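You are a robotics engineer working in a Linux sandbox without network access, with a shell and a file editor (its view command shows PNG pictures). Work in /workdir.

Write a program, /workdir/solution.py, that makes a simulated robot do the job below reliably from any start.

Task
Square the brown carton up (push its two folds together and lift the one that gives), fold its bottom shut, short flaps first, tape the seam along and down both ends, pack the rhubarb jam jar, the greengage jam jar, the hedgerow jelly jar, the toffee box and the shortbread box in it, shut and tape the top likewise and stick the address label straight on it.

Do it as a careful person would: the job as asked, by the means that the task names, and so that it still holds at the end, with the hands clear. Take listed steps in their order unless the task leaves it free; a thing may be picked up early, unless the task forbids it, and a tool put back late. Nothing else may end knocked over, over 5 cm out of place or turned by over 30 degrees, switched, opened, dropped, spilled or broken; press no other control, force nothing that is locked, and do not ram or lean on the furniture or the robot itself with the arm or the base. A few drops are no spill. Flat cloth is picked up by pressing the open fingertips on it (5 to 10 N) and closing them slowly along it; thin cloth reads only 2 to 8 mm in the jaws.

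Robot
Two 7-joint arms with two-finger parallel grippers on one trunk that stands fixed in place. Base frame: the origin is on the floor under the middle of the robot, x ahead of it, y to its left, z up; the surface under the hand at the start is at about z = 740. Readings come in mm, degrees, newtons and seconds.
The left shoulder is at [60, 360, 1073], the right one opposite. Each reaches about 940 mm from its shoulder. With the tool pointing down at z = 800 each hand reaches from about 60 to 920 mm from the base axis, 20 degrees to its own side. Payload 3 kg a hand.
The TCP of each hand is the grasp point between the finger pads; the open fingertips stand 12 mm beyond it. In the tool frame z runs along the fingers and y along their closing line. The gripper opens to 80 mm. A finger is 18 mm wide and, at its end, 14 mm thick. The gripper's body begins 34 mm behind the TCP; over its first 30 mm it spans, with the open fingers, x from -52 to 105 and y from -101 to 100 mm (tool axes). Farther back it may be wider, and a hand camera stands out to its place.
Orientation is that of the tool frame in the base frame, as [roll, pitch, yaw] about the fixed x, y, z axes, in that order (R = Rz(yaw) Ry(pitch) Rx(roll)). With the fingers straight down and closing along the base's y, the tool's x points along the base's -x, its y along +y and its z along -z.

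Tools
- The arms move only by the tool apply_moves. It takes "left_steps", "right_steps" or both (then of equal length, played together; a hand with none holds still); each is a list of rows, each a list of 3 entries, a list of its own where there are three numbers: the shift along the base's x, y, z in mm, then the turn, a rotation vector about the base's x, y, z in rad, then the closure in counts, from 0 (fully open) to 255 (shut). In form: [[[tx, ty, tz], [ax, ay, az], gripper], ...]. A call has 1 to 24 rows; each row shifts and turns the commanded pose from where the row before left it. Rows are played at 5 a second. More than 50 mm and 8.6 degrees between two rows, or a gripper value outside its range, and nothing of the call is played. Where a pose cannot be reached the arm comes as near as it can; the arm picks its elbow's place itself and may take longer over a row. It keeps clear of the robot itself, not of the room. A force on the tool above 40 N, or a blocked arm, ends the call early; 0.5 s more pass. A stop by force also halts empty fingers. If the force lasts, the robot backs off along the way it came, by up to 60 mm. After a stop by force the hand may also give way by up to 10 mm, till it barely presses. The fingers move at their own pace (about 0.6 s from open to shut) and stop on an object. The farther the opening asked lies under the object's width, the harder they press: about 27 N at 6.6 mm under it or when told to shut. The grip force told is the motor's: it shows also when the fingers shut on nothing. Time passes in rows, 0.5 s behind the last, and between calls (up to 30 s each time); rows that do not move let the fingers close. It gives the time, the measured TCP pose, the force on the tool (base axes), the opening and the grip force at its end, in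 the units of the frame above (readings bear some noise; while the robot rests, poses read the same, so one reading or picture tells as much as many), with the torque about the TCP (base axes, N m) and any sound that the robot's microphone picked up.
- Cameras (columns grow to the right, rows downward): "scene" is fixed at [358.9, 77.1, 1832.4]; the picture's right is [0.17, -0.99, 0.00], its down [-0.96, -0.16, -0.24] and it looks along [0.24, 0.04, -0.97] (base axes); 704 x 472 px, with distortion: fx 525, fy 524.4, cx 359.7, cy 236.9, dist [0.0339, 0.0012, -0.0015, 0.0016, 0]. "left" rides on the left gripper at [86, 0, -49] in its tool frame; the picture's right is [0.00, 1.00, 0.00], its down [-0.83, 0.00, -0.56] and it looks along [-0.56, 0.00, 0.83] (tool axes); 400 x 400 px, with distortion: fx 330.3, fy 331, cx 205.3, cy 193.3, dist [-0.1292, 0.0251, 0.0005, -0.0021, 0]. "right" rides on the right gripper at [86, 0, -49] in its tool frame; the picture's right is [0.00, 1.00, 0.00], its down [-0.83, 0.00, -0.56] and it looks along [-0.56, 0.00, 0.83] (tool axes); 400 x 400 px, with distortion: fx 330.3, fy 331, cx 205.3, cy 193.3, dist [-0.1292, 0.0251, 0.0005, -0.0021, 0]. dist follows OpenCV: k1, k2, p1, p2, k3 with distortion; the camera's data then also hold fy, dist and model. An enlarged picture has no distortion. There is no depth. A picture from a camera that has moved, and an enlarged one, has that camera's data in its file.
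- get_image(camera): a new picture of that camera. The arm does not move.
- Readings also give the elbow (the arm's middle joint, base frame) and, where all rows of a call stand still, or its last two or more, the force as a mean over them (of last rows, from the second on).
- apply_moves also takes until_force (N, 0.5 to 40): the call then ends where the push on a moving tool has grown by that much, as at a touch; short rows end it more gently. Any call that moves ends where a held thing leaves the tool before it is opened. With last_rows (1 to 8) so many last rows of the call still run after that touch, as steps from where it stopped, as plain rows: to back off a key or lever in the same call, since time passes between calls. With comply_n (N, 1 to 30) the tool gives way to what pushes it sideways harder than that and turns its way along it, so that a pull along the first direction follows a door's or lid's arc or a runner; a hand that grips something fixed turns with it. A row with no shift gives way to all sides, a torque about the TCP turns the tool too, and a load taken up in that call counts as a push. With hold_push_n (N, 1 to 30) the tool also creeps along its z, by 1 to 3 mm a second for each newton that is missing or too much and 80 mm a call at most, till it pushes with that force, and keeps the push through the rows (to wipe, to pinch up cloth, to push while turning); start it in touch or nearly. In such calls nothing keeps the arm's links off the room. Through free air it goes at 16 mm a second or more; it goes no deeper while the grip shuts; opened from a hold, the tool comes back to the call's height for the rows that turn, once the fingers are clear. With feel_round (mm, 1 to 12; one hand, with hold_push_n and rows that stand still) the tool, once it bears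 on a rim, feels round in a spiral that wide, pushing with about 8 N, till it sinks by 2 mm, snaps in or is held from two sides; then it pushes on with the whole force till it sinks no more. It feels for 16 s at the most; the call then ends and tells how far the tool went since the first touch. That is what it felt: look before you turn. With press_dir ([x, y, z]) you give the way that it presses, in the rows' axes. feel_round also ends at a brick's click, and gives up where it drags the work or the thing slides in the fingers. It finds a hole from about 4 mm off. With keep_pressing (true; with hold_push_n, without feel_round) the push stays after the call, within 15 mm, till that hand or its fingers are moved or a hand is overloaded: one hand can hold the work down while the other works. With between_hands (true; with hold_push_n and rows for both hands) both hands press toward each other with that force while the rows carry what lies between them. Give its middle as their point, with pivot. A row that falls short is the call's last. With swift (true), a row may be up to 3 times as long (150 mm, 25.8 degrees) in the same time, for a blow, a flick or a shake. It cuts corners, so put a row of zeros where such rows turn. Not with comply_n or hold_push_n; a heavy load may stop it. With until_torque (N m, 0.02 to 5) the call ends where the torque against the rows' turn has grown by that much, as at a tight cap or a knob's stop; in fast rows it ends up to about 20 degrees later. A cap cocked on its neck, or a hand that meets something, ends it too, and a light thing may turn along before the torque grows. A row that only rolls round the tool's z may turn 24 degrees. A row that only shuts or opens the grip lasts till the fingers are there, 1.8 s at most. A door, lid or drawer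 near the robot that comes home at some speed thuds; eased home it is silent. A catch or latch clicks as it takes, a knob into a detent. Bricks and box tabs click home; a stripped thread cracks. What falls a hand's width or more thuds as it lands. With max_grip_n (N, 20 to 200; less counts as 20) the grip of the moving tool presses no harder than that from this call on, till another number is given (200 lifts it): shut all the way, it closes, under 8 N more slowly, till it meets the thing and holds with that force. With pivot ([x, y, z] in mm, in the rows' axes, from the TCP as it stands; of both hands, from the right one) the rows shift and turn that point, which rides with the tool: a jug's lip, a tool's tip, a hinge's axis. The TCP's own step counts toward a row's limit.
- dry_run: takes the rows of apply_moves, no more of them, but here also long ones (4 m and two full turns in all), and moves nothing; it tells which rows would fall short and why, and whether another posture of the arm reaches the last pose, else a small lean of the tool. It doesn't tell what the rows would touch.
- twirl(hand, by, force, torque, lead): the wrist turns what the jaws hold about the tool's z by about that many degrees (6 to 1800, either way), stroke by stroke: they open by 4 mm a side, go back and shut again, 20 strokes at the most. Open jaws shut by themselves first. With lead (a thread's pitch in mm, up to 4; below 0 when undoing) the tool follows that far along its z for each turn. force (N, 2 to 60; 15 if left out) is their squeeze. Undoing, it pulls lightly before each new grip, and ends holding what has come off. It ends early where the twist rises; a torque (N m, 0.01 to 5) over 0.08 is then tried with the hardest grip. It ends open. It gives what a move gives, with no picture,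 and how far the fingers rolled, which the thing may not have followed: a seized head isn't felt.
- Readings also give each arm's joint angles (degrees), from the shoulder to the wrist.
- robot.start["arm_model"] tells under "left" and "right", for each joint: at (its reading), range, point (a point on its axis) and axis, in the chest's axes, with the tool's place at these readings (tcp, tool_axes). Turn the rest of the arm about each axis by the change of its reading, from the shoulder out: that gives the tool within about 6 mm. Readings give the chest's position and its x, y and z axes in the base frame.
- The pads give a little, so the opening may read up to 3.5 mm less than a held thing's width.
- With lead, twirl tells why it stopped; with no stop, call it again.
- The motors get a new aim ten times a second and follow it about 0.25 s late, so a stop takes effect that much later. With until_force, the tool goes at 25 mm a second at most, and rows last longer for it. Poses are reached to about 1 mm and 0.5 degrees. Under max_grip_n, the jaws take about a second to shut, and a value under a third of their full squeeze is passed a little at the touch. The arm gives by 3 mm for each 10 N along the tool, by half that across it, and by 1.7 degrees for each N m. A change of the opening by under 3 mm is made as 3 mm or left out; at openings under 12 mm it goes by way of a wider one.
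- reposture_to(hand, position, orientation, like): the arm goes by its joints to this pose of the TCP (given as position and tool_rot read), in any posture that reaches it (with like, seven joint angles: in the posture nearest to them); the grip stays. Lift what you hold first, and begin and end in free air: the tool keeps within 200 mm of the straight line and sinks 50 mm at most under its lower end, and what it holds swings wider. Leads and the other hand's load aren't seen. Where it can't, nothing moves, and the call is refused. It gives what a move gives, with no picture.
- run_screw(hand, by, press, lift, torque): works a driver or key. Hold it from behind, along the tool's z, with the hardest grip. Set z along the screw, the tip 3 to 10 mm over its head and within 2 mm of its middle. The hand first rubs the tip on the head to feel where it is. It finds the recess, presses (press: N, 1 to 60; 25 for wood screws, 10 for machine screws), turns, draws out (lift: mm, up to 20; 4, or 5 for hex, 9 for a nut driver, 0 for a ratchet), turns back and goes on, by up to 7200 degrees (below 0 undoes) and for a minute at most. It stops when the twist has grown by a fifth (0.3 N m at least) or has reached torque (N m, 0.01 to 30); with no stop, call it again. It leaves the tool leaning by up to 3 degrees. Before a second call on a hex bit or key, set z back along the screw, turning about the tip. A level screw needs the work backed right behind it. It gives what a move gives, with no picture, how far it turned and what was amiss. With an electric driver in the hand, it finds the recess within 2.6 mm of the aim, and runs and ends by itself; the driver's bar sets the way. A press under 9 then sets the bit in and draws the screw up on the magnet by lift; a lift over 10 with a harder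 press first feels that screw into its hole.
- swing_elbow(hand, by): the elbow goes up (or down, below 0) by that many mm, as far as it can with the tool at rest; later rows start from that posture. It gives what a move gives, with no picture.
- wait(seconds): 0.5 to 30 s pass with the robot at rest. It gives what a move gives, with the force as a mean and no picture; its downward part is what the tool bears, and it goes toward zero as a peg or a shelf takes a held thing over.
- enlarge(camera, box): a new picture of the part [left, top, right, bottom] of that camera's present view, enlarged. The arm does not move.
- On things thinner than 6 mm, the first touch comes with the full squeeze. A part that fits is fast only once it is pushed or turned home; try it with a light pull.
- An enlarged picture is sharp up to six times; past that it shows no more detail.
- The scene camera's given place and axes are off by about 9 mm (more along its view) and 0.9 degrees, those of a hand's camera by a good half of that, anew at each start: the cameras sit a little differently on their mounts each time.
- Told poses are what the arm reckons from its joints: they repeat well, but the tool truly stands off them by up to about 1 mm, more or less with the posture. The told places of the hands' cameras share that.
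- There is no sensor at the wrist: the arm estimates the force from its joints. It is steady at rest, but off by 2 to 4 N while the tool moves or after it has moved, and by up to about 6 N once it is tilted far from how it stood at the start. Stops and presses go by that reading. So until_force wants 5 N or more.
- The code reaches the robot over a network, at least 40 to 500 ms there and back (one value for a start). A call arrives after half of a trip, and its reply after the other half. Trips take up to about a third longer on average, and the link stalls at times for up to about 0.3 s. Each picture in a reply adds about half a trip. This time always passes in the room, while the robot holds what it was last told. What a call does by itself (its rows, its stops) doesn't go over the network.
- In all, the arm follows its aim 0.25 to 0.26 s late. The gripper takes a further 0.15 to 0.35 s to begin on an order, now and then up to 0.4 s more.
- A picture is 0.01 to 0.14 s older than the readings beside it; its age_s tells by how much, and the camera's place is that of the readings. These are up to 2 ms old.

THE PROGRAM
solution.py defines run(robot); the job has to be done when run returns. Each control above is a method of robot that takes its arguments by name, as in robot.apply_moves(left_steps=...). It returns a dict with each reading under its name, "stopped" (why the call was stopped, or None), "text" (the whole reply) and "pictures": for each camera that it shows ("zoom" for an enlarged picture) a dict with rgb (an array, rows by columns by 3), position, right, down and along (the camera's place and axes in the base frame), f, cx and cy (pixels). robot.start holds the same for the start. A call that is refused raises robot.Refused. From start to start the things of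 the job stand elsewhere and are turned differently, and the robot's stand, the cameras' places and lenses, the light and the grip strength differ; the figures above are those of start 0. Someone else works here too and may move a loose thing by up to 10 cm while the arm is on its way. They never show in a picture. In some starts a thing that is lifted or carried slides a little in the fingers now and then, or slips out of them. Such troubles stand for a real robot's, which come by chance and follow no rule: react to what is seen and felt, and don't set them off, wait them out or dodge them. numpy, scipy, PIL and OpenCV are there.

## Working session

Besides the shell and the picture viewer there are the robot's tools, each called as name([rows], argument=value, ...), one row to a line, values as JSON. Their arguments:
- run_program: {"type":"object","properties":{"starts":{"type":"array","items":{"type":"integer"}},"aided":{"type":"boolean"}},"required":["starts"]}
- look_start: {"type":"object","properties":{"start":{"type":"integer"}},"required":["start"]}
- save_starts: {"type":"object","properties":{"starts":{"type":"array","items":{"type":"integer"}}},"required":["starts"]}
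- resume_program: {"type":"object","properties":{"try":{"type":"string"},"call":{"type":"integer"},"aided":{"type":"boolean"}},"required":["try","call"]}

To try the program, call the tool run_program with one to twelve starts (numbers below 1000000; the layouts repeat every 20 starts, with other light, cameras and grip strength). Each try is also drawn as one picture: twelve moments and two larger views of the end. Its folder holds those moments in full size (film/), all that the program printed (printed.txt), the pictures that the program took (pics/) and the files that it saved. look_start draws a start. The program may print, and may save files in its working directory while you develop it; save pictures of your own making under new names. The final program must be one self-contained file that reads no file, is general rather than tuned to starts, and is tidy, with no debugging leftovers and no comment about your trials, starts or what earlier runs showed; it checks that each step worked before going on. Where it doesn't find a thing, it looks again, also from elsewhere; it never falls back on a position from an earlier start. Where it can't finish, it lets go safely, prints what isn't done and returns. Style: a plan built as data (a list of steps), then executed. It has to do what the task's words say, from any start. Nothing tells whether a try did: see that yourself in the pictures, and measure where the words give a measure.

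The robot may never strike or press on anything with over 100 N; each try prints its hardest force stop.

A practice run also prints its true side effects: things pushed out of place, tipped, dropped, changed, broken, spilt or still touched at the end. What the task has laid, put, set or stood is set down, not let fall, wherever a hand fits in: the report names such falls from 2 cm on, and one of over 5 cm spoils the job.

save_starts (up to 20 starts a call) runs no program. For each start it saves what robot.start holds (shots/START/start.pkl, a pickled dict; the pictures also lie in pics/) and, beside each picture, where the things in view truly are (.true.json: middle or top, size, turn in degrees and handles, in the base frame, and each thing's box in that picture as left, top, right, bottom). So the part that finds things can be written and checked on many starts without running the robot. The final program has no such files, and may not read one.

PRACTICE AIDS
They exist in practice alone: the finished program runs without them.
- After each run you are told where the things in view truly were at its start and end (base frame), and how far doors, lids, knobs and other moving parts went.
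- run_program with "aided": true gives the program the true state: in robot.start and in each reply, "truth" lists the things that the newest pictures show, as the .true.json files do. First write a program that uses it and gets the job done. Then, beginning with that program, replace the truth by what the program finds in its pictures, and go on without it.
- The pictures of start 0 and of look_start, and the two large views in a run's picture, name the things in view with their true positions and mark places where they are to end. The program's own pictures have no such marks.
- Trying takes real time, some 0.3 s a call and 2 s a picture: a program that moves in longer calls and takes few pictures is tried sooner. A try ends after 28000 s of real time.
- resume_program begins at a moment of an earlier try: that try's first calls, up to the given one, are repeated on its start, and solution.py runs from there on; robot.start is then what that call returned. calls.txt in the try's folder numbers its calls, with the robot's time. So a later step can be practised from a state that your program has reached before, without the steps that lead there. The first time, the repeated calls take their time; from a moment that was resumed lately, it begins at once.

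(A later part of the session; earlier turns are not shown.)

```bash
cd /workdir && cat src/50_find.py src/55_goods.py
```

```text
# ------------------------------------------------------------------ finding the things

# A thing in a hand: the pose in which it was taken, and the place that is kept for it.
Held = namedtuple("Held", "hand pose place")


class Job:
    """What is known about the table and the things on it."""

    def __init__(self, robot):
        self.arms = Arms(robot)
        self.views = []                     # the latest pictures of the whole table or of the carton
        self.front = self.left_edge = None
        self.carton = self.gun = self.label = self.leaflet = None
        self.goods = {}                     # name: place, for the goods that are still on the table
        self.squaring_spot = self.taping_spot = None
        self.packing = False                # whether the carton stands open with its flaps spread
        self.gun_home = None
        self.anchor = None                  # the pose in which the left hand keeps the flaps shut
        self.held = None


def require(condition, complaint):
    if not condition:
        raise Trouble(complaint)


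def apart(a, b):
    return np.linalg.norm(np.asarray(a)[..., :2] - np.asarray(b)[..., :2], axis=-1)


def near(a, b, distance, angle):
    return apart(a, b) < distance and abs(wrap(a[2] - b[2], 180)) < angle


def table_spots(job, right, left, step):
    """Spots on the table, between these distances from its left edge."""
    return lattice(span(job.front + 10, job.front + 560, step), span(job.left_edge - right, job.left_edge - left, step))


def overlook(job, spread, hands=HANDS):
    """Two pictures with each hand from high over the table, with the cameras this far to the side."""
    views = []
    for slope, x, z in ((13, 360, 660), (30, 440, 590)):
        job.arms.travel(300, **{hand: camera_pose([x, SIDE[hand] * spread, z], 0, slope, 0) for hand in hands})
        views += [job.arms.look(hand) for hand in hands]
    return views


def survey(job, attempt):
    """Find the table's edges and, roughly, the flat carton."""
    job.views += overlook(job, (250, 320, 200)[attempt])
    edges = table_edges(job.views)
    require(edges, "the table is not in sight")
    job.front, job.left_edge = edges
    job.carton, score = search(job.views, flat_carton(), table_spots(job, 750, 200, 12))
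    require(score > 0.6, "the flat carton is not in sight")


def calibrate(job, attempt):
    """Find how the hand cameras sit on their mounts, from several views of the flat carton."""
    arms, views = job.arms, []
    wide = {hand: Pose(np.array([450.0, SIDE[hand] * 450, 410]), down(), OPEN) for hand in HANDS}
    for hand in HANDS:
        arms.reposture(hand, wide[hand])
    for hand in HANDS:
        for azimuth, slope in ((-90, 22), (0, 19), (70, 9)):
            pose = camera_pose(world(job.carton, 5 * Z), SIDE[hand] * (azimuth - 20 * attempt), slope, 380 / cos(slope))
            arms.travel(330, **{hand: within_reach(hand, pose)})
            views.append(arms.look(hand))
        arms.travel(330, **{hand: wide[hand]})
    guess = search(views, flat_carton(), around(job.carton, 120, 10))[0]
    values, quality = fit(views + job.views, flat_carton(), guess, [30, 30, 10], (16, 10, 5, 2.5, 2.5), mounts=True)
    job.carton = values[:3]
    require(quality[:len(views)].min() > 0.5, "the carton's outline does not match in all views")
    arms.mount_error.update(zip(HANDS, values[3:].reshape(2, 6)))


def find_things(job, attempt):
    """Find the other things in the survey's pictures and choose where to work on the carton."""
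    if attempt:
        job.views += overlook(job, (250, 330, 190)[attempt])

    def find(name, shape, spots):
        place, score = search(job.views, shape, spots)
        require(score > 0.5, f"the {name} is not in sight")
        return place

    job.gun = find("tape gun", tape_gun(), table_spots(job, 950, 550, 10))
    guess = find("label", label_feeder(), table_spots(job, 975, 800, 8))
    job.label = fit(job.views, address_label(FEEDER), guess, [15, 15, 6])[0]
    job.leaflet = find("leaflet", leaflet(), table_spots(job, 750, 200, 8) + [200, 0])
    spots = table_spots(job, 700, 10, 7)
    for good in GOODS[::-1]:
        job.goods[good.name] = find(good.name, good.shape, spots)
        spots = spots[apart(spots, job.goods[good.name]) > 48]
    y = job.gun[1] + 424
    job.squaring_spot = np.array([np.clip(job.front + 165, 500, 600), y - 80, 0])
    job.taping_spot = np.array([max(np.clip(job.leaflet[0] - 245, 500, 540), job.front + 114),
                                max(min(y + 25, 110), job.gun[1] + 300), 0])


def vantages(hand, target, slope, distance):
    """Reachable camera poses from three sides of the target, the handiest first."""
    poses = [camera_pose(target, SIDE[hand] * azimuth, slope, distance) for azimuth in (-30, -120, 45, -75, -170, 5)]
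    return [pose for pose in poses if reachable(hand, pose)][:3]


def pinpoint(job, hand, name, shape, last, free=lambda spots: spots):
    """Find a loose thing near its last place: first from where the hand is, then from higher up."""
    views = []
    for pose in [None] + vantages(hand, world(last, 40 * Z), 25, 430):
        if pose:
            job.arms.travel(280, **{hand: pose})
        views.append(job.arms.look(hand))
        alike = np.add(last[2], [yaw for yaw in shape.yaws if abs(yaw) < 15])
        for spots, yaws in ((around(last, 24, 3), alike), (around(last, 220 if pose else 120, 6), shape.yaws)):
            guess, score = search(views[-1:], shape, free(spots), yaws)
            if score > 0.45:
                place, quality = fit(views[-1:], shape, guess, [10, 10, 8 if len(shape.yaws) > 1 else 0.01])
                if quality[0] > 0.45:
                    return place, views[-1]
    raise Trouble(f"the {name} is not to be found")


def locate_carton(job, *shapes, hands=HANDS, proper=lambda: True, complaint="the carton is not as it should be"):
    """Find the carton in one of these shapes near its last place, from more sides till it looks proper.

    Returns the extra parameters of the shape that matches best.
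    """
    arms, job.views = job.arms, []
    target = world(job.carton, Z * np.vstack(shapes[0].solids(*shapes[0].extras))[:, 2].max() / 2)

    def fits(shape):
        found = search(job.views, shape, around(job.carton, 112, 8), job.carton[2] + shape.yaws)[0]
        spread = [15, 15, 6] + [12] * len(shape.extras)
        return [fit(job.views, shape, [*guess, *shape.extras], spread, (16, 10, 5, 2.5))
                for guess in (job.carton, found)]

    arms.move(**{hand: [raised(arms.aim[hand], 2 * target[2] + 110)] for hand in hands})
    for azimuth in (65, 105, 35):
        for hand in hands:
            arms.reposture(hand, camera_pose(target, -SIDE[hand] * azimuth, 44, 480))
            arms.grip(hand, OPEN)
            job.views.append(arms.look(hand))
        if len(job.views) > 1:
            values, quality = max(itertools.chain(*map(fits, shapes)), key=lambda result: result[1].mean())
            if quality.mean() > 0.25 + 0.12 * len(hands):
                job.carton = values[:3]
                if proper():
                    return values[3:]
    raise Trouble(complaint)


# ------------------------------------------------------------------ the goods

GRIP_DEPTH = 7                              # how far under its top a good is taken
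FLOOR = 7                                   # the carton's floor over the table
SPREAD_FLAPS = (-28, -28, -84, -84)

# Styles of grasp: the hand's tilt and, on a box, its skew to the sides, the end toward which it is taken and its roll.
STRAIGHT = [(0, 0, 0, 0)]
TILTED = lattice((0, 15, -15, 25, -25), [0], [0], [0])
AWKWARD = lattice((0, 15, -15, 25, -25, 35, -35), (0, 15, -15, 30, -30), (0, 1, -1), [0])
ROLLED = lattice((0, 15, -15, 25, -25), [0], (0, 1, -1), (20, -20))


def rim(good):
    return ring(good.half, [good.height]) if good.tint else border(good.half, good.width / 2, good.height, 8)


def on_table(job, but=None):
    return [good for good in GOODS if good.name in job.goods and good is not but]


def later(good):
    """The goods that are packed after this one."""
    return GOODS[GOODS.index(good) + 1:]


def slot_place(job, good):
    return np.array([*world(job.carton, [*good.slot, 0])[:2], job.carton[2]])


def on_leaflet(job, margin):
    """Points on the leaning leaflet and its prop, with a margin round it."""
    half = 210 + margin
    up, across = lattice(span(0, 300, 15), span(-half, half, 15)).T
    return world(job.leaflet, np.vstack([np.column_stack([up * cos(63) - margin, across, up * sin(63)]),
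                                         lattice(span(130, 200, 15), [-half, half], span(0, 270, 15))]))


def obstacles(job, goods, packing=False, margin=15, sag=0):
    """Points on the leaflet, on those of the goods that are on the table and, for packing, on the open carton.

    margin is kept round the leaflet; sag is the angle by which a finger may press the long flaps down.
    """
    points = [on_leaflet(job, margin)]
    points += [world(job.goods[good.name], rim(good)) for good in goods if good.name in job.goods]
    if packing or job.packing:
        x, reach, side = lattice(span(-120, 120, 15), span(0, FLAP, 20), (1, -1)).T
        flaps = np.column_stack([x, side * (85 + reach * cos(sag)), 112 - reach * sin(sag)])
        parts = [flaps, border(120, 85, 50), border(120, 85, 112), lattice([-158, 158], span(-82, 82, 15), [175])]
        points.append(world(job.carton if job.packing else job.taping_spot, np.vstack(parts)))
    return np.vstack(points)


def holding(good, place, yaw, tilt=0, skew=0, end=0, roll=0):
    """The pose of the hand round a good at a place."""
    off_middle = end * (good.half - 12) if end else good.offset
    return Pose(world(place, Z * (good.height - GRIP_DEPTH)) + off_middle * down(yaw)[:, 0],
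                down(yaw + skew) @ turn(Y, tilt) @ turn(X, roll), good.width + 18 + 0.7 * abs(skew + roll))


def grasps(good, place, points, styles=TILTED, room=3):
    """All reachable grasps of a good at a place that keep this room to the points."""
    yaws = span(-180, 75, 15) if good.tint else place[2] + np.array([0, 180])
    poses = [holding(good, place, yaw, *style) for yaw in yaws for style in styles
             if not (good.tint and any(style[1:]))]
    return [pose for pose in poses if reachable("left", pose, room) and reachable("left", backed(pose, 105), room)
            and clearance(pose, points) > room]


def choose_grasp(job, good, liked=-45):
    """A grasp that is as straight as may be, roomy and near the liked yaw, or None."""
    for styles, *leeway in ((TILTED, 15), (TILTED, 5), (TILTED, -5), (AWKWARD, 5), (AWKWARD, -5), (AWKWARD, -20),
                            (ROLLED, 5, 58)):
        points = obstacles(job, on_table(job, good), False, *leeway)
        poses = grasps(good, job.goods[good.name], points, styles)
        if poses:
            return max(poses, key=lambda grasp: min(clearance(grasp, points), 12) - 400 * grasp.R[2, 2] - grasp.opening
                       - abs(heading("left", grasp) - liked) / 200)
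    return None


def carry(job, goal, points, load=None):
    """Take the left hand to the goal at the lowest height that leaves room all the way."""
    for height in span(80 if load else 140, 380, 15):
        way = job.arms.route("left", goal, height)[:3]
        poses = [Pose(a.p + (b.p - a.p) * k, (a if k < 0.5 else b).R, OPEN)
                 for a, b in zip(way, way[1:]) for k in span(0, 1, 1 / 16)]
        if min(clearance(pose, points, load) for pose in poses) > 14:
            break
    job.arms.travel(height, left=goal)


def sight(job, good):
    """Find a good near its last place, but not where another one stands or is packed; returns the picture."""
    taken = np.array([[job.goods.get(other.name, slot_place(job, other))] for other in GOODS if other is not good])
    job.goods[good.name], view = pinpoint(job, "left", good.name, good.shape, job.goods[good.name],
                                          lambda spots: spots[(apart(spots, taken) > 38).all(0)])
    return view


def review_goods(job):
    """Find all goods on the table again, since one may have fallen or been moved."""
    for good in on_table(job):
        sight(job, good)


def inspect(job, good, liked=-45):
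    """Hover over a good till it is seen under the hand; returns the grasp and the picture."""
    for _ in range(4):
        last, grasp = job.goods[good.name], choose_grasp(job, good, liked)
        require(grasp, f"there is no room to take the {good.name}")
        carry(job, backed(grasp, 105), obstacles(job, GOODS))
        view = sight(job, good)
        if near(job.goods[good.name], last, 15, 15):
            return choose_grasp(job, good, heading("left", grasp)) or grasp, view
    raise Trouble(f"the {good.name} does not stay in its place")


def jam_tint(view, place):
    """The colour of a jar's side just under its lid, as log(red / green) and log(green / blue)."""
    x, y = view.origin[:2] - place[:2]
    angles, z = lattice(np.degrees(np.arctan2(y, x)) + span(-40, 40, 10), [40, 44, 48]).T
    pixels = view.project(world([*place[:2], 0], np.column_stack([25 * cos(angles), 25 * sin(angles), z])))
    logs = np.log(pick(view.image, pixels) + 4)
    return np.median(logs[:, :2] - logs[:, 1:], axis=0)


def name_goods(job, attempt):
    """Look at each good from close by and tell the jars apart by their jam."""
    job.arms.reposture("right", aside("right"))
    if attempt:
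        review_goods(job)
    views = {good.name: inspect(job, good)[1] for good in GOODS}
    jars = [good for good in GOODS if good.tint]
    seen = [(job.goods[good.name], jam_tint(views[good.name], job.goods[good.name])) for good in jars]
    best = min(itertools.permutations(seen),
               key=lambda order: sum(np.sum((tint - good.tint) ** 2) for good, (_, tint) in zip(jars, order)))
    job.goods.update({good.name: place for good, (place, _) in zip(jars, best)})


def take(job, good, grasp):
    """Close the left hand on a good."""
    arms = job.arms
    carry(job, backed(grasp, 45), obstacles(job, GOODS))
    try:
        arms.drive("left", [grasp], until_force=12)
        opening = arms.grip("left", SHUT)
        require(good.width - 8 < opening < grasp.opening - 12, f"the {good.name} is not between the fingers")
    except Trouble:
        arms.drive("left", [opened(arms.aim["left"], grasp.opening), backed(grasp, 105)], step=15)
        raise
    job.held = Held("left", grasp, job.goods[good.name])


def bring(job, good, goal):
    """Carry the held good to the goal."""
    load = np.hypot(good.half + apart(job.held.pose.p, job.held.place), good.width / 2), good.height - GRIP_DEPTH
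    carry(job, goal, obstacles(job, on_table(job, good)), load)
    if job.arms.measured("left").opening < good.width - 8:
        raise Slipped(f"the {good.name} has slipped out")


def in_the_way(job, points, margin=0):
    """Whether any of the points (last axis but one) lies where the carton or a hand is yet to pass low."""
    zones = [(job.taping_spot, 190, 150), (job.taping_spot, 125, 215)]
    if not job.packing:
        zones += [(job.taping_spot, 80, 245), (job.squaring_spot, 165, 215),
                  (job.squaring_spot, 112, 318), (job.squaring_spot, 30, 355)]
        zones += [(job.carton + (job.squaring_spot - job.carton) * k, TUBE + 10, 205) for k in span(0, 1, 0.2)]
    busy = False
    for place, half, left in zones:
        seen = local(place, points)
        busy |= (np.abs(seen[..., 0]) < half + margin) & (seen[..., 1] < left + margin)
    return busy.any(-1)


def handy(job, good):
    """Whether a good can be taken straight from above when its turn comes."""
    return bool(grasps(good, job.goods[good.name], obstacles(job, later(good), packing=True), STRAIGHT))


def must_move(job, good):
    return not handy(job, good) or not job.packing and in_the_way(job, world(job.goods[good.name], rim(good)))


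def parking_place(job, good, grasp):
    """The nearest free place that leaves every good a grasp for its turn, and the pose to set this one down."""
    here, others = job.goods[good.name], on_table(job, good)
    staying = [other for other in others if not must_move(job, other)]
    needs = [grasps(other, job.goods[other.name], obstacles(job, staying))
             or grasps(other, job.goods[other.name], obstacles(job, staying, margin=-5), AWKWARD)
             for other in others if other not in staying]
    needs += [grasps(other, job.goods[other.name],
                     obstacles(job, [one for one in later(other) if one is not good], packing=True), STRAIGHT)
              for other in staying if good in later(other)]
    now, then = obstacles(job, others), obstacles(job, later(good), packing=True)
    spots = lattice(span(job.front + 20, 880, 6), span(job.left_edge - 620, job.left_edge - 20, 6), [0])
    neighbours, places = cKDTree(now[:, :2]), []
    across = grasp.R[:, 0]
    unrolled = Pose(grasp.p - here * [1, 1, 0], frame(across[2] * across - Z, x=across), grasp.opening)
    for yaw in [here[2]] if good.tint else [here[2], 0, 90]:
        rims = spots[:, None] + world((0, 0, yaw), rim(good))
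        free = ((rims[..., 0] > job.front).all(1) & (rims[..., 1] < job.left_edge).all(1)
                & ~in_the_way(job, rims, 5) & (neighbours.query(rims[..., :2])[0].min(1) > 14))
        places += [spot + [0, 0, yaw] for spot in spots[free]]
    for place in sorted(places, key=lambda place: apart(place, here)):
        if (all(any(clearance(pose, world(place, rim(good))) > 8 for pose in need) for need in needs if need)
                and grasps(good, place, then, STRAIGHT, 8)):
            for twist in (0, 45, -45, 90, -90, 135, -135, 180) if good.tint else place[2] - here[2] + span(0, 180, 180):
                goal = at((*place[:2], twist), unrolled)
                if reachable("left", goal) and reachable("left", raised(goal, 150)) and clearance(goal, now) > 6:
                    return place, opened(goal, SHUT)
    raise Trouble(f"there is no free place for the {good.name}")


def set_aside(job, good, grasp, perch=0):
    """Move a good that stands this high over the table to a parking place."""
    arms = job.arms
    place, goal = parking_place(job, good, moved(grasp, -perch * Z))
    take(job, good, grasp)
    bring(job, good, moved(goal, 20 * Z))
    arms.set_down("left", moved(goal, Z / 2))
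    job.goods[good.name], job.held = place, None
    arms.grip("left", grasp.opening)
    arms.drive("left", [backed(arms.aim["left"], 60)], step=20)
    inspect(job, good, heading("left", goal))


def make_room(job, attempt, goods=GOODS):
    """Set goods aside till none of these stands where the carton and the hands will go, or is hard to take."""
    if attempt:
        review_goods(job)
    for _ in range(3 * len(GOODS)):
        waiting = np.array([job.goods[good.name] for good in goods if must_move(job, good)])
        if not len(waiting):
            return
        distance = {good.name: apart(waiting, job.goods[good.name]).min() for good in on_table(job)}
        free = [good for good in on_table(job) if distance[good.name] < 160 and choose_grasp(job, good)]
        require(free, "there is no room to take the goods")
        good = min(free, key=lambda good: (distance[good.name], -job.goods[good.name][1]))
        set_aside(job, good, inspect(job, good)[0])
    raise Trouble("the goods do not stay out of the way")


def take_off_carton(job, good):
    """If a good has fallen on the left flap or on the packed goods, set it back on the table."""
    views, spots = [], around(beside(job.carton, 60), 120, 5)
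    for pose in vantages("left", world(job.carton, [0, 70, 140]), 20, 330):
        job.arms.travel(300, left=pose)
        views.append(job.arms.look("left"))
    guess, score, perch = max(((*search(views, perched(good.shape, perch), spots), perch)
                               for perch in span(60, 110, 10)), key=lambda found: found[1])
    if score > 0.7:
        spread = [10, 10, 0.01 if good.tint else 8, 10]
        *place, perch = fit(views, perched(good.shape, perch), [*guess, perch], spread)[0]
        job.goods[good.name] = np.array(place)
        poses = grasps(good._replace(height=good.height + perch), place, obstacles(job, on_table(job, good)))
        require(poses, f"there is no room to take the {good.name}")
        set_aside(job, good, min(poses, key=lambda pose: pose.R[2, 2] + abs(heading("left", pose) + 45) / 1e4), perch)


def pack(job, attempt, good):
    """Set a good down in its slot, with the hand's camera toward the middle of the carton."""
    arms = job.arms
    if attempt and apart(job.goods[good.name], job.carton) < 260:
        take_off_carton(job, good)
    make_room(job, attempt, [good])
    if attempt:
        locate_carton(job, standing_carton(UPRIGHT, SPREAD_FLAPS), hands=["left"])
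    yaw = job.carton[2] - (180 if good.slot[0] < 0 else 0)
    grasp = inspect(job, good, yaw)[0]
    require(handy(job, good), f"the {good.name} stands where it is hard to take")
    take(job, good, grasp)
    goal = opened(holding(good, slot_place(job, good), yaw), SHUT)
    bring(job, good, raised(goal, 200))
    with contextlib.suppress(Slipped):
        arms.drive("left", [raised(goal, 135)], step=20)
        arms.drive("left", [raised(goal, 72)], until_force=15)
    del job.goods[good.name]
    job.held = None
    arms.grip("left", good.width + 5)
    arms.drive("left", [raised(arms.aim["left"], 245)], step=20)
    arms.grip("left", OPEN)


def check_packed(job, attempt, good):
    """The good's top has to show in its slot."""
    slot = slot_place(job, good)
    if attempt:
        job.arms.travel(245, left=camera_pose(world(slot, 60 * Z), -60 * attempt, 10, 300))
    score = search([job.arms.look("left")], perched(good.shape, FLOOR), around(slot, 15 + 6 * attempt, 3), [slot[2]])[1]
    require(score > 0.3, f"the {good.name} is not in its slot")
```

```bash
cd /workdir && cat src/70_tape.py
```

```text
# ------------------------------------------------------------------ handling the tape gun

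GRIP = np.array([-28.0, -16, 29])           # where the gun is held, right behind the roll, in its frame as it lies
LEVER = np.array([171.0, -34, 0])           # from the grip to the roller
BUTT, NOSE = -134, 150                      # the last place to hold its handle, and its front end
HANDLE, HANGING = 22, 380                   # the handle's width, and the height at which a hanging gun is carried


def on_feeder(job):
    """Points round the feeder's top, with a margin, and round the label, whose free end juts out."""
    return world(job.label, np.vstack([border(69, 69, FEEDER, 10) + 26 * X, border(57, 38, FEEDER, 10)]))


def off_the_feeder(job, place):
    """The nearest place for the gun at which the wide hand that takes it clears the label's feeder."""
    places = [place + [0, shift, 0] for shift in span(0, 90, 5)]
    return next((one for one in places if clearance(at(one, Pose(GRIP, down(), OPEN)), on_feeder(job)) > 3), place)


def shut_on_handle(job, force):
    opening = job.arms.grip("right", SHUT, max_grip_n=force)
    require(abs(opening - HANDLE) < 3, "the gun's handle is not between the fingers")


def grip_handle(job, height):
    """Close the right hand on the gun's handle, this much higher than for carrying it."""
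    arms, grasp = job.arms, Pose(GRIP + height * Z, down(), OPEN)
    behind = moved(grasp, -9 * X)
    try:
        arms.drive("right", [raised(behind, 75)], job.gun)
        arms.drive("right", [behind], job.gun, until_force=20)
        arms.drive("right", [opened(grasp, HANDLE + 10)], job.gun, step=3)
        shut_on_handle(job, 200)
    except Trouble:
        release_gun(job)
        raise
    if job.gun_home is None:
        job.gun_home = job.gun.copy()
    return at(job.gun, grasp)


def release_gun(job):
    """Open the right hand, draw it back from the roll and lift it."""
    hand = opened(job.arms.aim["right"], OPEN)
    clear = moved(hand, 6 * hand.R[:, 0])
    job.arms.drive("right", [hand, clear, raised(clear, 180)], step=20)


def slide_gun(job, place):
    """Draw the gun over the table by the upper edge of its handle, with the hand above the feeder."""
    if apart(place, job.gun) > 1:
        grip_handle(job, 17)
        job.arms.drive("right", [Pose(GRIP + 17 * Z, down(), SHUT)], place, step=10)
        release_gun(job)
        job.gun = place.copy()


def round_the_nose(start, end):
    """A way between two poses on which the gun turns round its nose, so that a fall would be short."""
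    nose, way, poses = down().T @ LEVER, Rotation.from_matrix(end.R @ start.R.T).as_rotvec(), []
    for part in span(0, 1, 1 / 6):
        R = Rotation.from_rotvec(way * part).as_matrix() @ start.R
        poses.append(Pose((start.p + start.R @ nose) * (1 - part) + (end.p + end.R @ nose) * part - R @ nose, R, SHUT))
    return poses


def carry_gun(job, path, play=6):
    """Carry the gun along the path; a handle that has turned in the fingers spreads them, by no more than the play."""
    job.arms.drive("right", [opened(pose, SHUT) for pose in path], step=30, sweep=6.5, rest=2)
    opening = job.arms.measured("right").opening
    if opening < HANDLE - 6:
        raise Slipped("the gun has slipped out")
    require(opening < HANDLE + play, "the gun has turned in the fingers")


def lay_gun(job):
    """Lower the held gun to its place and let go; if it hangs and lands on its nose, swing the hand down round that."""
    arms, (_, rest, place) = job.arms, job.held
    arms.set_down("right", arms.aim["right"]._replace(p=rest.p + Z))
    landed, length = arms.aim["right"], NOSE - local(place, rest.p)[0]
    angle = np.degrees(np.arcsin(min((landed.p[2] + 5) / length, 1)))
    tilt = Rotation.from_matrix(landed.R @ rest.R.T).as_rotvec()

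    def swung(part):
        ahead = max(1.1 * length * (1 - cos(angle * part)) - 90 * (1 - cos(angle)), 0)
        height = 1 + (landed.p[2] + 8 - rest.p[2]) * sin(angle * part) / sin(angle)
        R = Rotation.from_rotvec(tilt * part).as_matrix() @ rest.R
        return Pose(rest.p + turn(Z, place[2]) @ [ahead, 0, height], R, SHUT)

    if landed.p[2] > rest.p[2] + 25:
        arms.drive("right", [moved(landed, 20 * Z), moved(swung(1), 12 * Z)], step=15)
        with contextlib.suppress(Touched):
            arms.drive("right", [swung(part) for part in span(1, 0, 1 / 10)], until_force=20)
    job.gun, job.held = place, None
    release_gun(job)


def hang_gun(job, grasp, place, flip):
    """Lift the gun by its handle in a light grip, so that it hangs, and lay it at the place, turned over if flip."""
    arms = job.arms
    yaw = 180 * (flip != (abs(wrap(heading("right", grasp) - job.gun[2])) > 90))
    rest = at(place, Pose(local(job.gun, grasp.p) * [1, -1 if flip else 1, 1], down(yaw), OPEN))
    arms.travel(300, right=backed(grasp, 60))
    try:
        arms.drive("right", [grasp], until_force=15)
        shut_on_handle(job, 20)
    except Trouble:
        release_gun(job)
        raise
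    job.held = Held("right", rest, place)
    carry_gun(job, arms.route("right", raised(rest._replace(R=turn(Y, -30 * flip) @ rest.R), HANGING), HANGING))
    lay_gun(job)


def first_free(job, poses, height, *points):
    """The first of these poses round the gun that the right hand reaches from this height past all things, or None."""
    carton = [border(OUTER_L + 5, OUTER_W + 10, level) for level in (20, BOTTOM_UP)]
    left_hand = [ring(120, [300], job.anchor.p)] if job.anchor else []
    points = np.vstack([on_leaflet(job, 10), on_feeder(job), world(job.carton, np.vstack(carton)), *left_hand, *points])
    return next((pose for pose in (at(job.gun, pose) for pose in poses) if clearance(pose, points) > 3
                 and reachable("right", pose) and reachable("right", raised(pose, height))), None)


def shove_gun(job, spot, opening, place):
    """Set the fingertips on the gun at a spot in its frame, and draw it a stretch toward the place."""
    arms, way = job.arms, unit((place - job.gun) * [1, 1, 0]) * np.clip(apart(place, job.gun), 50, 120)
    start = first_free(job, [Pose(spot, down(yaw) @ turn(Y, tilt), opening)
                             for tilt in (0, 12, -12, 20, -20) for yaw in span(0, 345, 15)], 220)
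    require(start, "the tape gun lies where it cannot be taken")
    arms.travel(220, right=backed(start, 40))
    arms.drive("right", [start], step=4, rest=2)
    arms.drive("right", [moved(start, way)], step=10)
    arms.drive("right", [raised(arms.aim["right"], 220)], step=20)


def upright_gun(views, spots):
    """If the gun stands on its edge, the middle of its roll and the way that its nose points; else None."""
    handle = search(views, gun_handle(), spots)[0]
    for reach in (135, 170):
        roll, score = search(views, upright_roll(), spots[apart(spots, handle) < reach])
        if score > 0.56:
            yaw = handle[2] + 180 * (local(handle, roll)[0] < 0)
            return search(views, upright_roll(), around(roll, 12, 2), [yaw])[0]


def tip_gun_over(job, place):
    """Take a gun that stands on its edge by its roll, and tip it onto its side plate beside the feeder."""
    arms, goal = job.arms, np.array([place[0] + HUB[0], job.label[1] + 165, 97])
    grasp = first_free(job, [Pose(92 * Z, down(yaw) @ turn(Y, tilt), OPEN)
                             for tilt in (0, 20, -20) for yaw in (0, 180)], HANGING)
    if not grasp:
        return shove_gun(job, 116 * Z, 8, place)
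    upright = Pose(goal, turn(Z, -job.gun[2]) @ grasp.R, SHUT)
    height = 0 if apart(job.gun, goal) < 160 and abs(wrap(job.gun[2])) < 45 else HANGING
    arms.travel(220, right=backed(grasp, 45))
    try:
        arms.drive("right", [grasp], until_force=15)
        require(arms.grip("right", SHUT, max_grip_n=30) > 45, "the gun's roll is not between the fingers")
        arms.drive("right", arms.route("right", raised(upright, 110), height), step=25, sweep=6)
        arms.drive("right", [upright, upright._replace(R=turn(X, -48) @ upright.R)], step=8, sweep=5)
    finally:
        arms.grip("right", OPEN)
        arms.drive("right", [backed(arms.aim["right"], 70), raised(backed(arms.aim["right"], 70), 240)], step=12)


def fetch_gun(job):
    """Find the gun after a mishap, and bring it back near its home with the proper side up."""
    shapes = {1: tape_gun(), -1: overturned_gun()}
    place = off_the_feeder(job, job.gun_home) * [1, 1, 0] + [0, 15, 0]
    for _ in range(6):
        views, spots = overlook(job, 250, ["right"]), table_spots(job, 1000, 350, 8) - [48, 0]
        guess, score, face = max(((*search(views, shape, spots), face) for face, shape in shapes.items()),
                                 key=lambda found: found[1])
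        upright = upright_gun(views, spots) if score < 0.95 else None
        if upright is not None:
            job.gun = upright
            tip_gun_over(job, place)
            continue
        require(score > 0.65, "the tape gun is not to be found")
        job.gun = fit(views, shapes[face], guess, [10, 10, 8])[0]
        if (face > 0 and apart(job.gun, job.gun_home) < 110 and abs(wrap(job.gun[2] - job.gun_home[2])) < 30
                and first_free(job, [Pose(GRIP + 17 * Z, down(), OPEN)], 220)):
            return
        hub = np.array([HUB[0], face * HUB[1], 62])
        grasp = first_free(job, [Pose(np.array([x, face * GRIP[1], GRIP[2]]), down(yaw) @ turn(Y, tilt), 50)
                                 for x in (BUTT, -100, -66) for tilt in (0, 20, -20) for yaw in (0, 180)],
                           HANGING, world(job.gun, ring(55, [58], hub)))
        if grasp:
            hang_gun(job, grasp, place, face < 0 and local(job.gun, grasp.p)[0] < BUTT + 1)
        else:
            shove_gun(job, hub, 40, place)
    raise Trouble("the tape gun does not come back to its place")


def take_gun(job):
    """Find the gun and close the right hand on its handle."""
    if job.gun_home is not None:
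        fetch_gun(job)
    for _ in range(4):
        last = job.gun
        job.arms.travel(220, last, right=Pose(GRIP + 150 * Z, down(), OPEN))
        job.gun = pinpoint(job, "right", "tape gun", tape_gun(), last)[0]
        if near(job.gun, last, 20, 12):
            break
    slide_gun(job, off_the_feeder(job, job.gun))
    job.held = Held("right", grip_handle(job, 0), job.gun)


# ------------------------------------------------------------------ tape and label

ROLLER_RADIUS = 12.5
LABEL_OFFSET = -38                          # the label goes on the middle of the right flap
SHUT_FLAPS = (90, 90, 90, 90)
TAILS = {BOTTOM_UP: 54, UPRIGHT: 47}        # how far the tape runs down each end

# The right arm's joints, elbow out, for pointing ahead at the feeder and over the carton.
PEELING, LAYING = [-80, 45, 60, 145, -135, 35, -10], [-10, 40, 60, 120, -100, 55, 28]


def gun_axes(lean):
    """The upright gun: nose down at lean 0, nose ahead at 90, the roll on the far or upper side."""
    return np.column_stack([[sin(lean), 0, -cos(lean)], [cos(lean), 0, sin(lean)], -Y])


def droop(view):
    """How far the held gun's nose has sunk in the fingers, from where its handle's edges would meet in the picture."""
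    rows = np.arange(40, 280, 2)
    count, labels = cv2.connectedComponents(np.uint8(view.mask("red")[rows]))
    require(count > 1, "the gun's handle is not in sight")
    handle = labels == np.bincount(labels[labels > 0]).argmax()
    widths = CANVAS - handle[:, ::-1].argmax(1) - handle.argmax(1)
    slope, width = theilslopes(widths, rows - MIDDLE)[:2]
    return 90 - CAMERA_SLOPE - np.degrees(np.arctan2(width, -slope * view.focal))


class Roller:
    """Guides the held gun's roller over the carton.

    A point is x, z (from the top), the way that the face there looks (0 far, 90 up, 180 near) and
    the gun's lean, then the force to press with or the gap to leave.
    """

    def __init__(self, job, top):
        self.arms, self.carton, self.top = job.arms, job.carton, top
        self.lever, self.grip = LEVER.copy(), down()

    def allow_for_droop(self, limit):
        angle = droop(self.arms.look("right"))
        require(abs(angle) < limit, "the gun has turned in the fingers")
        self.grip = turn(Y, -angle) @ down()

    def pose(self, x, z, facing, lean, press=0, gap=0):
        """The hand's pose for a point, set deeper by what arm and grip give under the force."""
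        normal, gun = np.array([cos(facing), 0, sin(facing)]), gun_axes(lean)
        sideways = np.cross(gun[:, 2], unit(gun @ self.lever))
        give = 0.45 * normal + 1.05 * sideways * (sideways @ normal)
        roller = [x, 0, self.top + z] + normal * (ROLLER_RADIUS + gap) - press * give
        return at(self.carton, Pose(roller - gun @ self.lever, gun @ self.grip, SHUT))

    def roll(self, *points, step=4, sweep=3):
        """Go through the points; returns what was heard on the way."""
        self.arms.sounds.clear()
        self.arms.drive("right", [self.pose(*point) for point in points], step=step, sweep=sweep, rest=2)
        return "".join(self.arms.sounds)

    def feel(self, x, z, facing, lean):
        """Step toward a face till the roller lags behind its aim, and learn from that where it sits in the grip."""
        normal, lags = np.array([cos(facing), 0, sin(facing)]), []
        for gap in span(6, -18, 3):
            self.roll((x, z, facing, lean, 0, gap))
            hand = self.arms.measured("right")
            height = (local(self.carton, hand.p + hand.R @ self.grip.T @ self.lever) - [x, 0, self.top + z]) @ normal
            lags.append(height - gap)
            if lags[-1] - min(lags) > 2:
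                self.lever -= (height - ROLLER_RADIUS + 1) * (normal @ gun_axes(lean))
                return
        raise Trouble("the roller does not meet the carton where it should")


def start_tape(roller, tail, press):
    """Press the tape's end on the far wall and roll it up the wall, over the edge and onto the seam."""
    roller.feel(OUTER_L, -tail, 0, 3)
    heard = roller.roll((OUTER_L, -tail, 0, 3, press), (OUTER_L, 26 - tail, 0, 3, press + 1))
    require("rip" in heard, "the tape does not take on the far end")
    roller.roll((OUTER_L, -8, 0, 3, press + 2), step=6)
    roller.roll((OUTER_L, -6, 0, 3, 0, 1), *((OUTER_L, 0, facing, 0, 0, 2 + facing / 45) for facing in (0, 30, 60, 90)),
                (108, 0, 90, 0, 0, 6))
    roller.feel(108, 0, 90, 0)
    require("rip" in roller.roll((108, 0, 90, 0, 10), (40, 0, 90, 0, 10), step=5), "the tape does not unroll")


def follow_seam(roller):
    """Roll on along the seam, lean the gun back at its end, and round the near edge without pressing on it."""
    heard = roller.roll((-30, 0, 90, 8, 10), (-109, 0, 90, 22, 10), step=8)
    require("rip" in heard, "the tape does not unroll along the seam")
    roller.roll((-106, 0, 90, 42, 8), (-106, 0, 90, 62, 7.5), step=8)
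    roller.roll((-114, 0, 90, 65, 7), (-115, 0, 115, 68, 4), (-117, -2, 140, 70, 1), (-OUTER_L, -4, 160, 72, 0, 1),
                (-OUTER_L, -6, 180, 75, 0, 1.5), (-OUTER_L, -12, 180, 75, 0, 6))


def end_tape(roller, tail):
    """Roll the tape down the near wall, tip the gun till its blade cuts, and take the gun off."""
    roller.feel(-OUTER_L, -12, 180, 75)
    for start, press in ((-12, 11), (-6, 14), (-6, 17)):
        if "rip" in roller.roll((-OUTER_L, start, 180, 75, press), (-OUTER_L, -tail, 180, 72, press + 1), step=5):
            break
    require(any(roller.roll((-OUTER_L, -tail, 180, 56, push), (-OUTER_L, -tail, 180, 38, push + 1), step=6, sweep=2)
                .endswith("snap") for push in press + np.array([1, 4, 7])), "the blade does not cut the tape")
    roller.roll((-OUTER_L, -tail, 180, 38, 0, 35), step=6)
    roller.roll((-OUTER_L, -20, 180, 45, 0, 45), (-OUTER_L, 90, 180, 45, 0, 45), step=10)


def tape_seam(job, attempt, hinge):
    """Tape the far end, the seam and the near end, while the left hand holds the carton wherever the gun is not."""
    arms, top, tail = job.arms, hinge + CARD / 2, TAILS[hinge]
    if not job.anchor:
        locate_carton(job, standing_carton(hinge, SHUT_FLAPS))
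        arms.travel(hinge + 130, job.carton, left=astride(hinge + 85),
                    right=Pose(np.array([0, -300, 330.0]), down(70), OPEN))
    hold_shut(job, hinge, 4)
    expect_flaps(job, hinge, SHUT_FLAPS, "the flaps are not shut", hands=["right"])
    take_gun(job)
    if attempt:
        hold_shut(job, hinge, 4)
    carton, roller = job.carton, Roller(job, top)
    ready = roller.pose(OUTER_L, -tail, 0, 3, gap=18)
    abreast = moved(ready, turn(Z, carton[2]) @ [0, -190, 0])
    upright = round_the_nose(moved(arms.aim["right"], 30 * Z), moved(abreast, (56 + tail - top) * Z))
    carry_gun(job, [*upright, abreast, ready, roller.pose(OUTER_L, -tail, 0, 3, gap=12)], 2)
    roller.allow_for_droop(9 + attempt)
    start_tape(roller, tail, 11 + attempt)

    edge, job.anchor = flap_pose(Y, HALF_W, hinge, 90, 18, 50), None
    arms.drive("left", [astride(top + 18), moved(astride(top + 48), 60 * Y),
                        Pose(np.array([-40, 140, top + 70]), down(-90), OPEN), moved(edge, 30 * Z), moved(edge, 3 * Z)],
               carton, step=20)
    arms.drive("left", [moved(edge, -7 * Z)], carton, step=3, rest=2)
    follow_seam(roller)

    arms.drive("left", [moved(edge, 35 * Z), astride(top + 40, 70, 70), astride(top + 4, 70, 70)], carton, step=20)
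    arms.drive("left", [astride(top - 10, 70, 70)], carton, step=3, rest=2)
    end_tape(roller, tail)
    arms.drive("left", [astride(top + 50, 70, 70), Pose(np.array([0, 260, top + 160]), down(-45), OPEN)],
               carton, step=20)


def withdraw_gun(job):
    """Take the gun away from the carton; the left hand makes way unless it has to keep the flaps shut."""
    arms, hand = job.arms, job.arms.aim["right"]
    if apart(hand.p, job.held.pose.p) > 60:
        hand = moved(hand, [25 * np.sign(hand.p[0] - job.carton[0]), 0, 10])
        arms.drive("right", [hand], step=8)
    if not job.anchor:
        arms.travel(300, left=aside("left"))
    hand = raised(hand, 240 - (hand.R @ down() @ LEVER)[2])
    beside_it = [max(hand.p[0], job.carton[0] - 60), min(hand.p[1], job.carton[1] - 230), hand.p[2]]
    arms.drive("right", [hand, hand._replace(p=np.array(beside_it))], step=20)


def put_gun_back(job, attempt, hinge):
    """Lay the gun down where it was taken from."""
    arms, place = job.arms, off_the_feeder(job, job.gun_home)
    rest = at(place, Pose(GRIP, down(), OPEN))
    if job.held:
        way = [at(job.carton, Pose(np.array([-60, -230, hinge + 190.0]), gun_axes(90) @ down(), SHUT)),
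               raised(rest, 230)]
    else:
        take_gun(job)
        way = [raised(arms.aim["right"], 130), raised(rest, 130)]
    job.held = Held("right", rest, place)
    carry_gun(job, way)
    lay_gun(job)
    slide_gun(job, job.gun_home)
    job.gun = pinpoint(job, "right", "tape gun", tape_gun(), job.gun_home)[0]
    require(near(job.gun, job.gun_home, 25, 15), "the gun does not lie in its place")
    job.gun_home = None


def tape_contrast(job, top, end, slope):
    """How much the seam differs from the card beside it, from the carton's middle to one end and down that end."""
    job.arms.travel(top + 120, job.carton, left=camera_pose([end * OUTER_L, 0, top], 90 + 90 * end, slope, 220))
    view = job.arms.look("left")
    line = np.vstack([lattice(end * span(0, 110, 10), [0], [top]),
                      lattice([end * OUTER_L], [0], top - span(10, 40, 5))])
    stripes = world(job.carton, line + lattice([0], [-8, 8, -45, 45], [0])[:, None])
    logs = np.log(pick(view.image, view.project(stripes)) + 4)
    return np.linalg.norm(logs[:2].mean(0) - logs[2:].mean(0), axis=1)


def check_tape(job, attempt, hinge):
    """With both hands off, the flaps have to stay shut, and tape has to show along the seam and down both ends."""
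    expect_flaps(job, hinge, SHUT_FLAPS, "the tape does not hold the flaps shut", 12)
    job.arms.reposture("right", aside("right"))
    for end in (-1, 1):
        require(any(np.sum(tape_contrast(job, hinge + CARD / 2, end, slope) < 0.07) < 2 for slope in (36, 26)),
                "the tape does not run the whole way")


def label_pose(x, z, pitch, opening):
    """The right hand pointing ahead and down by the pitch, one finger over the other."""
    return Pose(np.array([x, 0, z], float), turn(Y, pitch - 90) @ down(90), opening)


def peel_label(job, attempt):
    """Take the label by its free end and peel it off the feeder."""
    arms = job.arms
    for _ in range(3):
        last = job.label
        arms.travel(280, left=aside("left"), right=camera_pose(world(last, FEEDER * Z), 90, 11, 240))
        view = arms.look("right")
        guess = search([view], label_feeder(), around(last, 120, 4), span(-30, 30, 3))[0]
        job.label, quality = fit([view], address_label(FEEDER), guess, [15, 15, 6], (5, 2.5))
        if near(job.label, last, 25, 20):
            break
    require(quality[0] > 0.6, "the label is not on its feeder")
    arms.reposture("right", at(job.label, label_pose(0, 240, 50, 50)), PEELING)
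    arms.drive("right", [label_pose(x, z, 50, 50) for x, z in ((-20, 180), (-72, 130), (-72, 89), (-45, 89))],
               job.label, step=12, rest=2)
    arms.drive("right", [label_pose(-37, 111, 50, 50)], job.label, step=5, rest=1)
    arms.grip("right", SHUT, max_grip_n=20)
    arms.drive("right", [label_pose(-20, 159, 50, SHUT), label_pose(-10, 229, 50, SHUT)], job.label, step=8, rest=1)
    stuck = world(job.label, lattice(span(0, 45, 15), span(-30, 30, 15), [FEEDER]))
    require(share([arms.look("right")], "dark", stuck) > 0.4, "the label has stayed on its feeder")


def lay_label(job, attempt):
    """Lower the hanging label lengthwise on the right flap and let go; if it has clung, the left hand holds it down."""
    arms, flap, top = job.arms, beside(job.carton, LABEL_OFFSET), UPRIGHT + CARD / 2
    far_end = Pose(np.array([42, 0, top + 11]), turn(Z, 45) @ turn(Y, 25) @ down(-180), 8)

    def guide(*points, **options):
        arms.drive("right", [label_pose(x, top + z, pitch, arms.aim["right"].opening) for x, z, pitch in points],
                   flap, **options)

    if apart(arms.aim["right"].p, flap) > 150:
        arms.drive("right", [moved(raised(arms.aim["right"], 290), 20 * X)])
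        arms.reposture("right", at(flap, label_pose(-27, 290, 40, SHUT)), LAYING)
    guide((-27, 115, 40), (-27, 80, 40), step=20, rest=2)
    guide((-27, 68, 40), (-40, 48, 45), (-47, 30, 50), step=4, rest=1)
    if attempt:
        arms.travel(200, flap, left=moved(backed(far_end, 50), 100 * Y))
        arms.drive("left", [backed(far_end, 50), backed(far_end, 15)], flap, step=20)
        arms.drive("left", [far_end], flap, step=4, rest=2)
    arms.grip("right", 12)
    guide((-70, 30, 50), step=3, rest=1)
    guide((-90, 90, 50), step=10)
    if attempt:
        arms.drive("left", [backed(far_end, 50), moved(backed(far_end, 50), 100 * Y)], flap, step=20)
        arms.travel(200, left=aside("left"))
    covered = world(flap, lattice(span(-15, 45, 15), span(-24, 24, 12), [top]))
    require(share([arms.look("right")], "brown", covered) < 0.4, "the label clings to a finger")


def press_label(job, attempt):
    """Press the label down at both ends and in the middle."""
    arms, flap = job.arms, beside(job.carton, LABEL_OFFSET)
    for x in (38, 0, -38):
        press = Pose(np.array([x, 0, UPRIGHT + CARD / 2 + 9]), turn(X, 10) @ down(90), 8)
        arms.drive("right", [moved(press, 25 * Z)], flap, step=20)
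        arms.drive("right", [press], flap, step=5, rest=3)
        arms.drive("right", [moved(press, 25 * Z)], flap, step=10)


def check_label(job, attempt):
    """The label has to show on the flap, in line with the carton."""
    arms, aimed, top = job.arms, beside(job.carton, LABEL_OFFSET), UPRIGHT + CARD / 2
    arms.travel(260, right=camera_pose(world(aimed, top * Z), 90, 20 - 8 * attempt, 260))
    view = arms.look("right")
    guess = search([view], address_label(top), around(aimed, 40, 3))[0]
    place, quality = fit([view], address_label(top), guess, [15, 15, 6], (5, 2.5))
    require(quality[0] > 0.5 and near(place, aimed, 25, 6), "the label is not straight on the carton")
```

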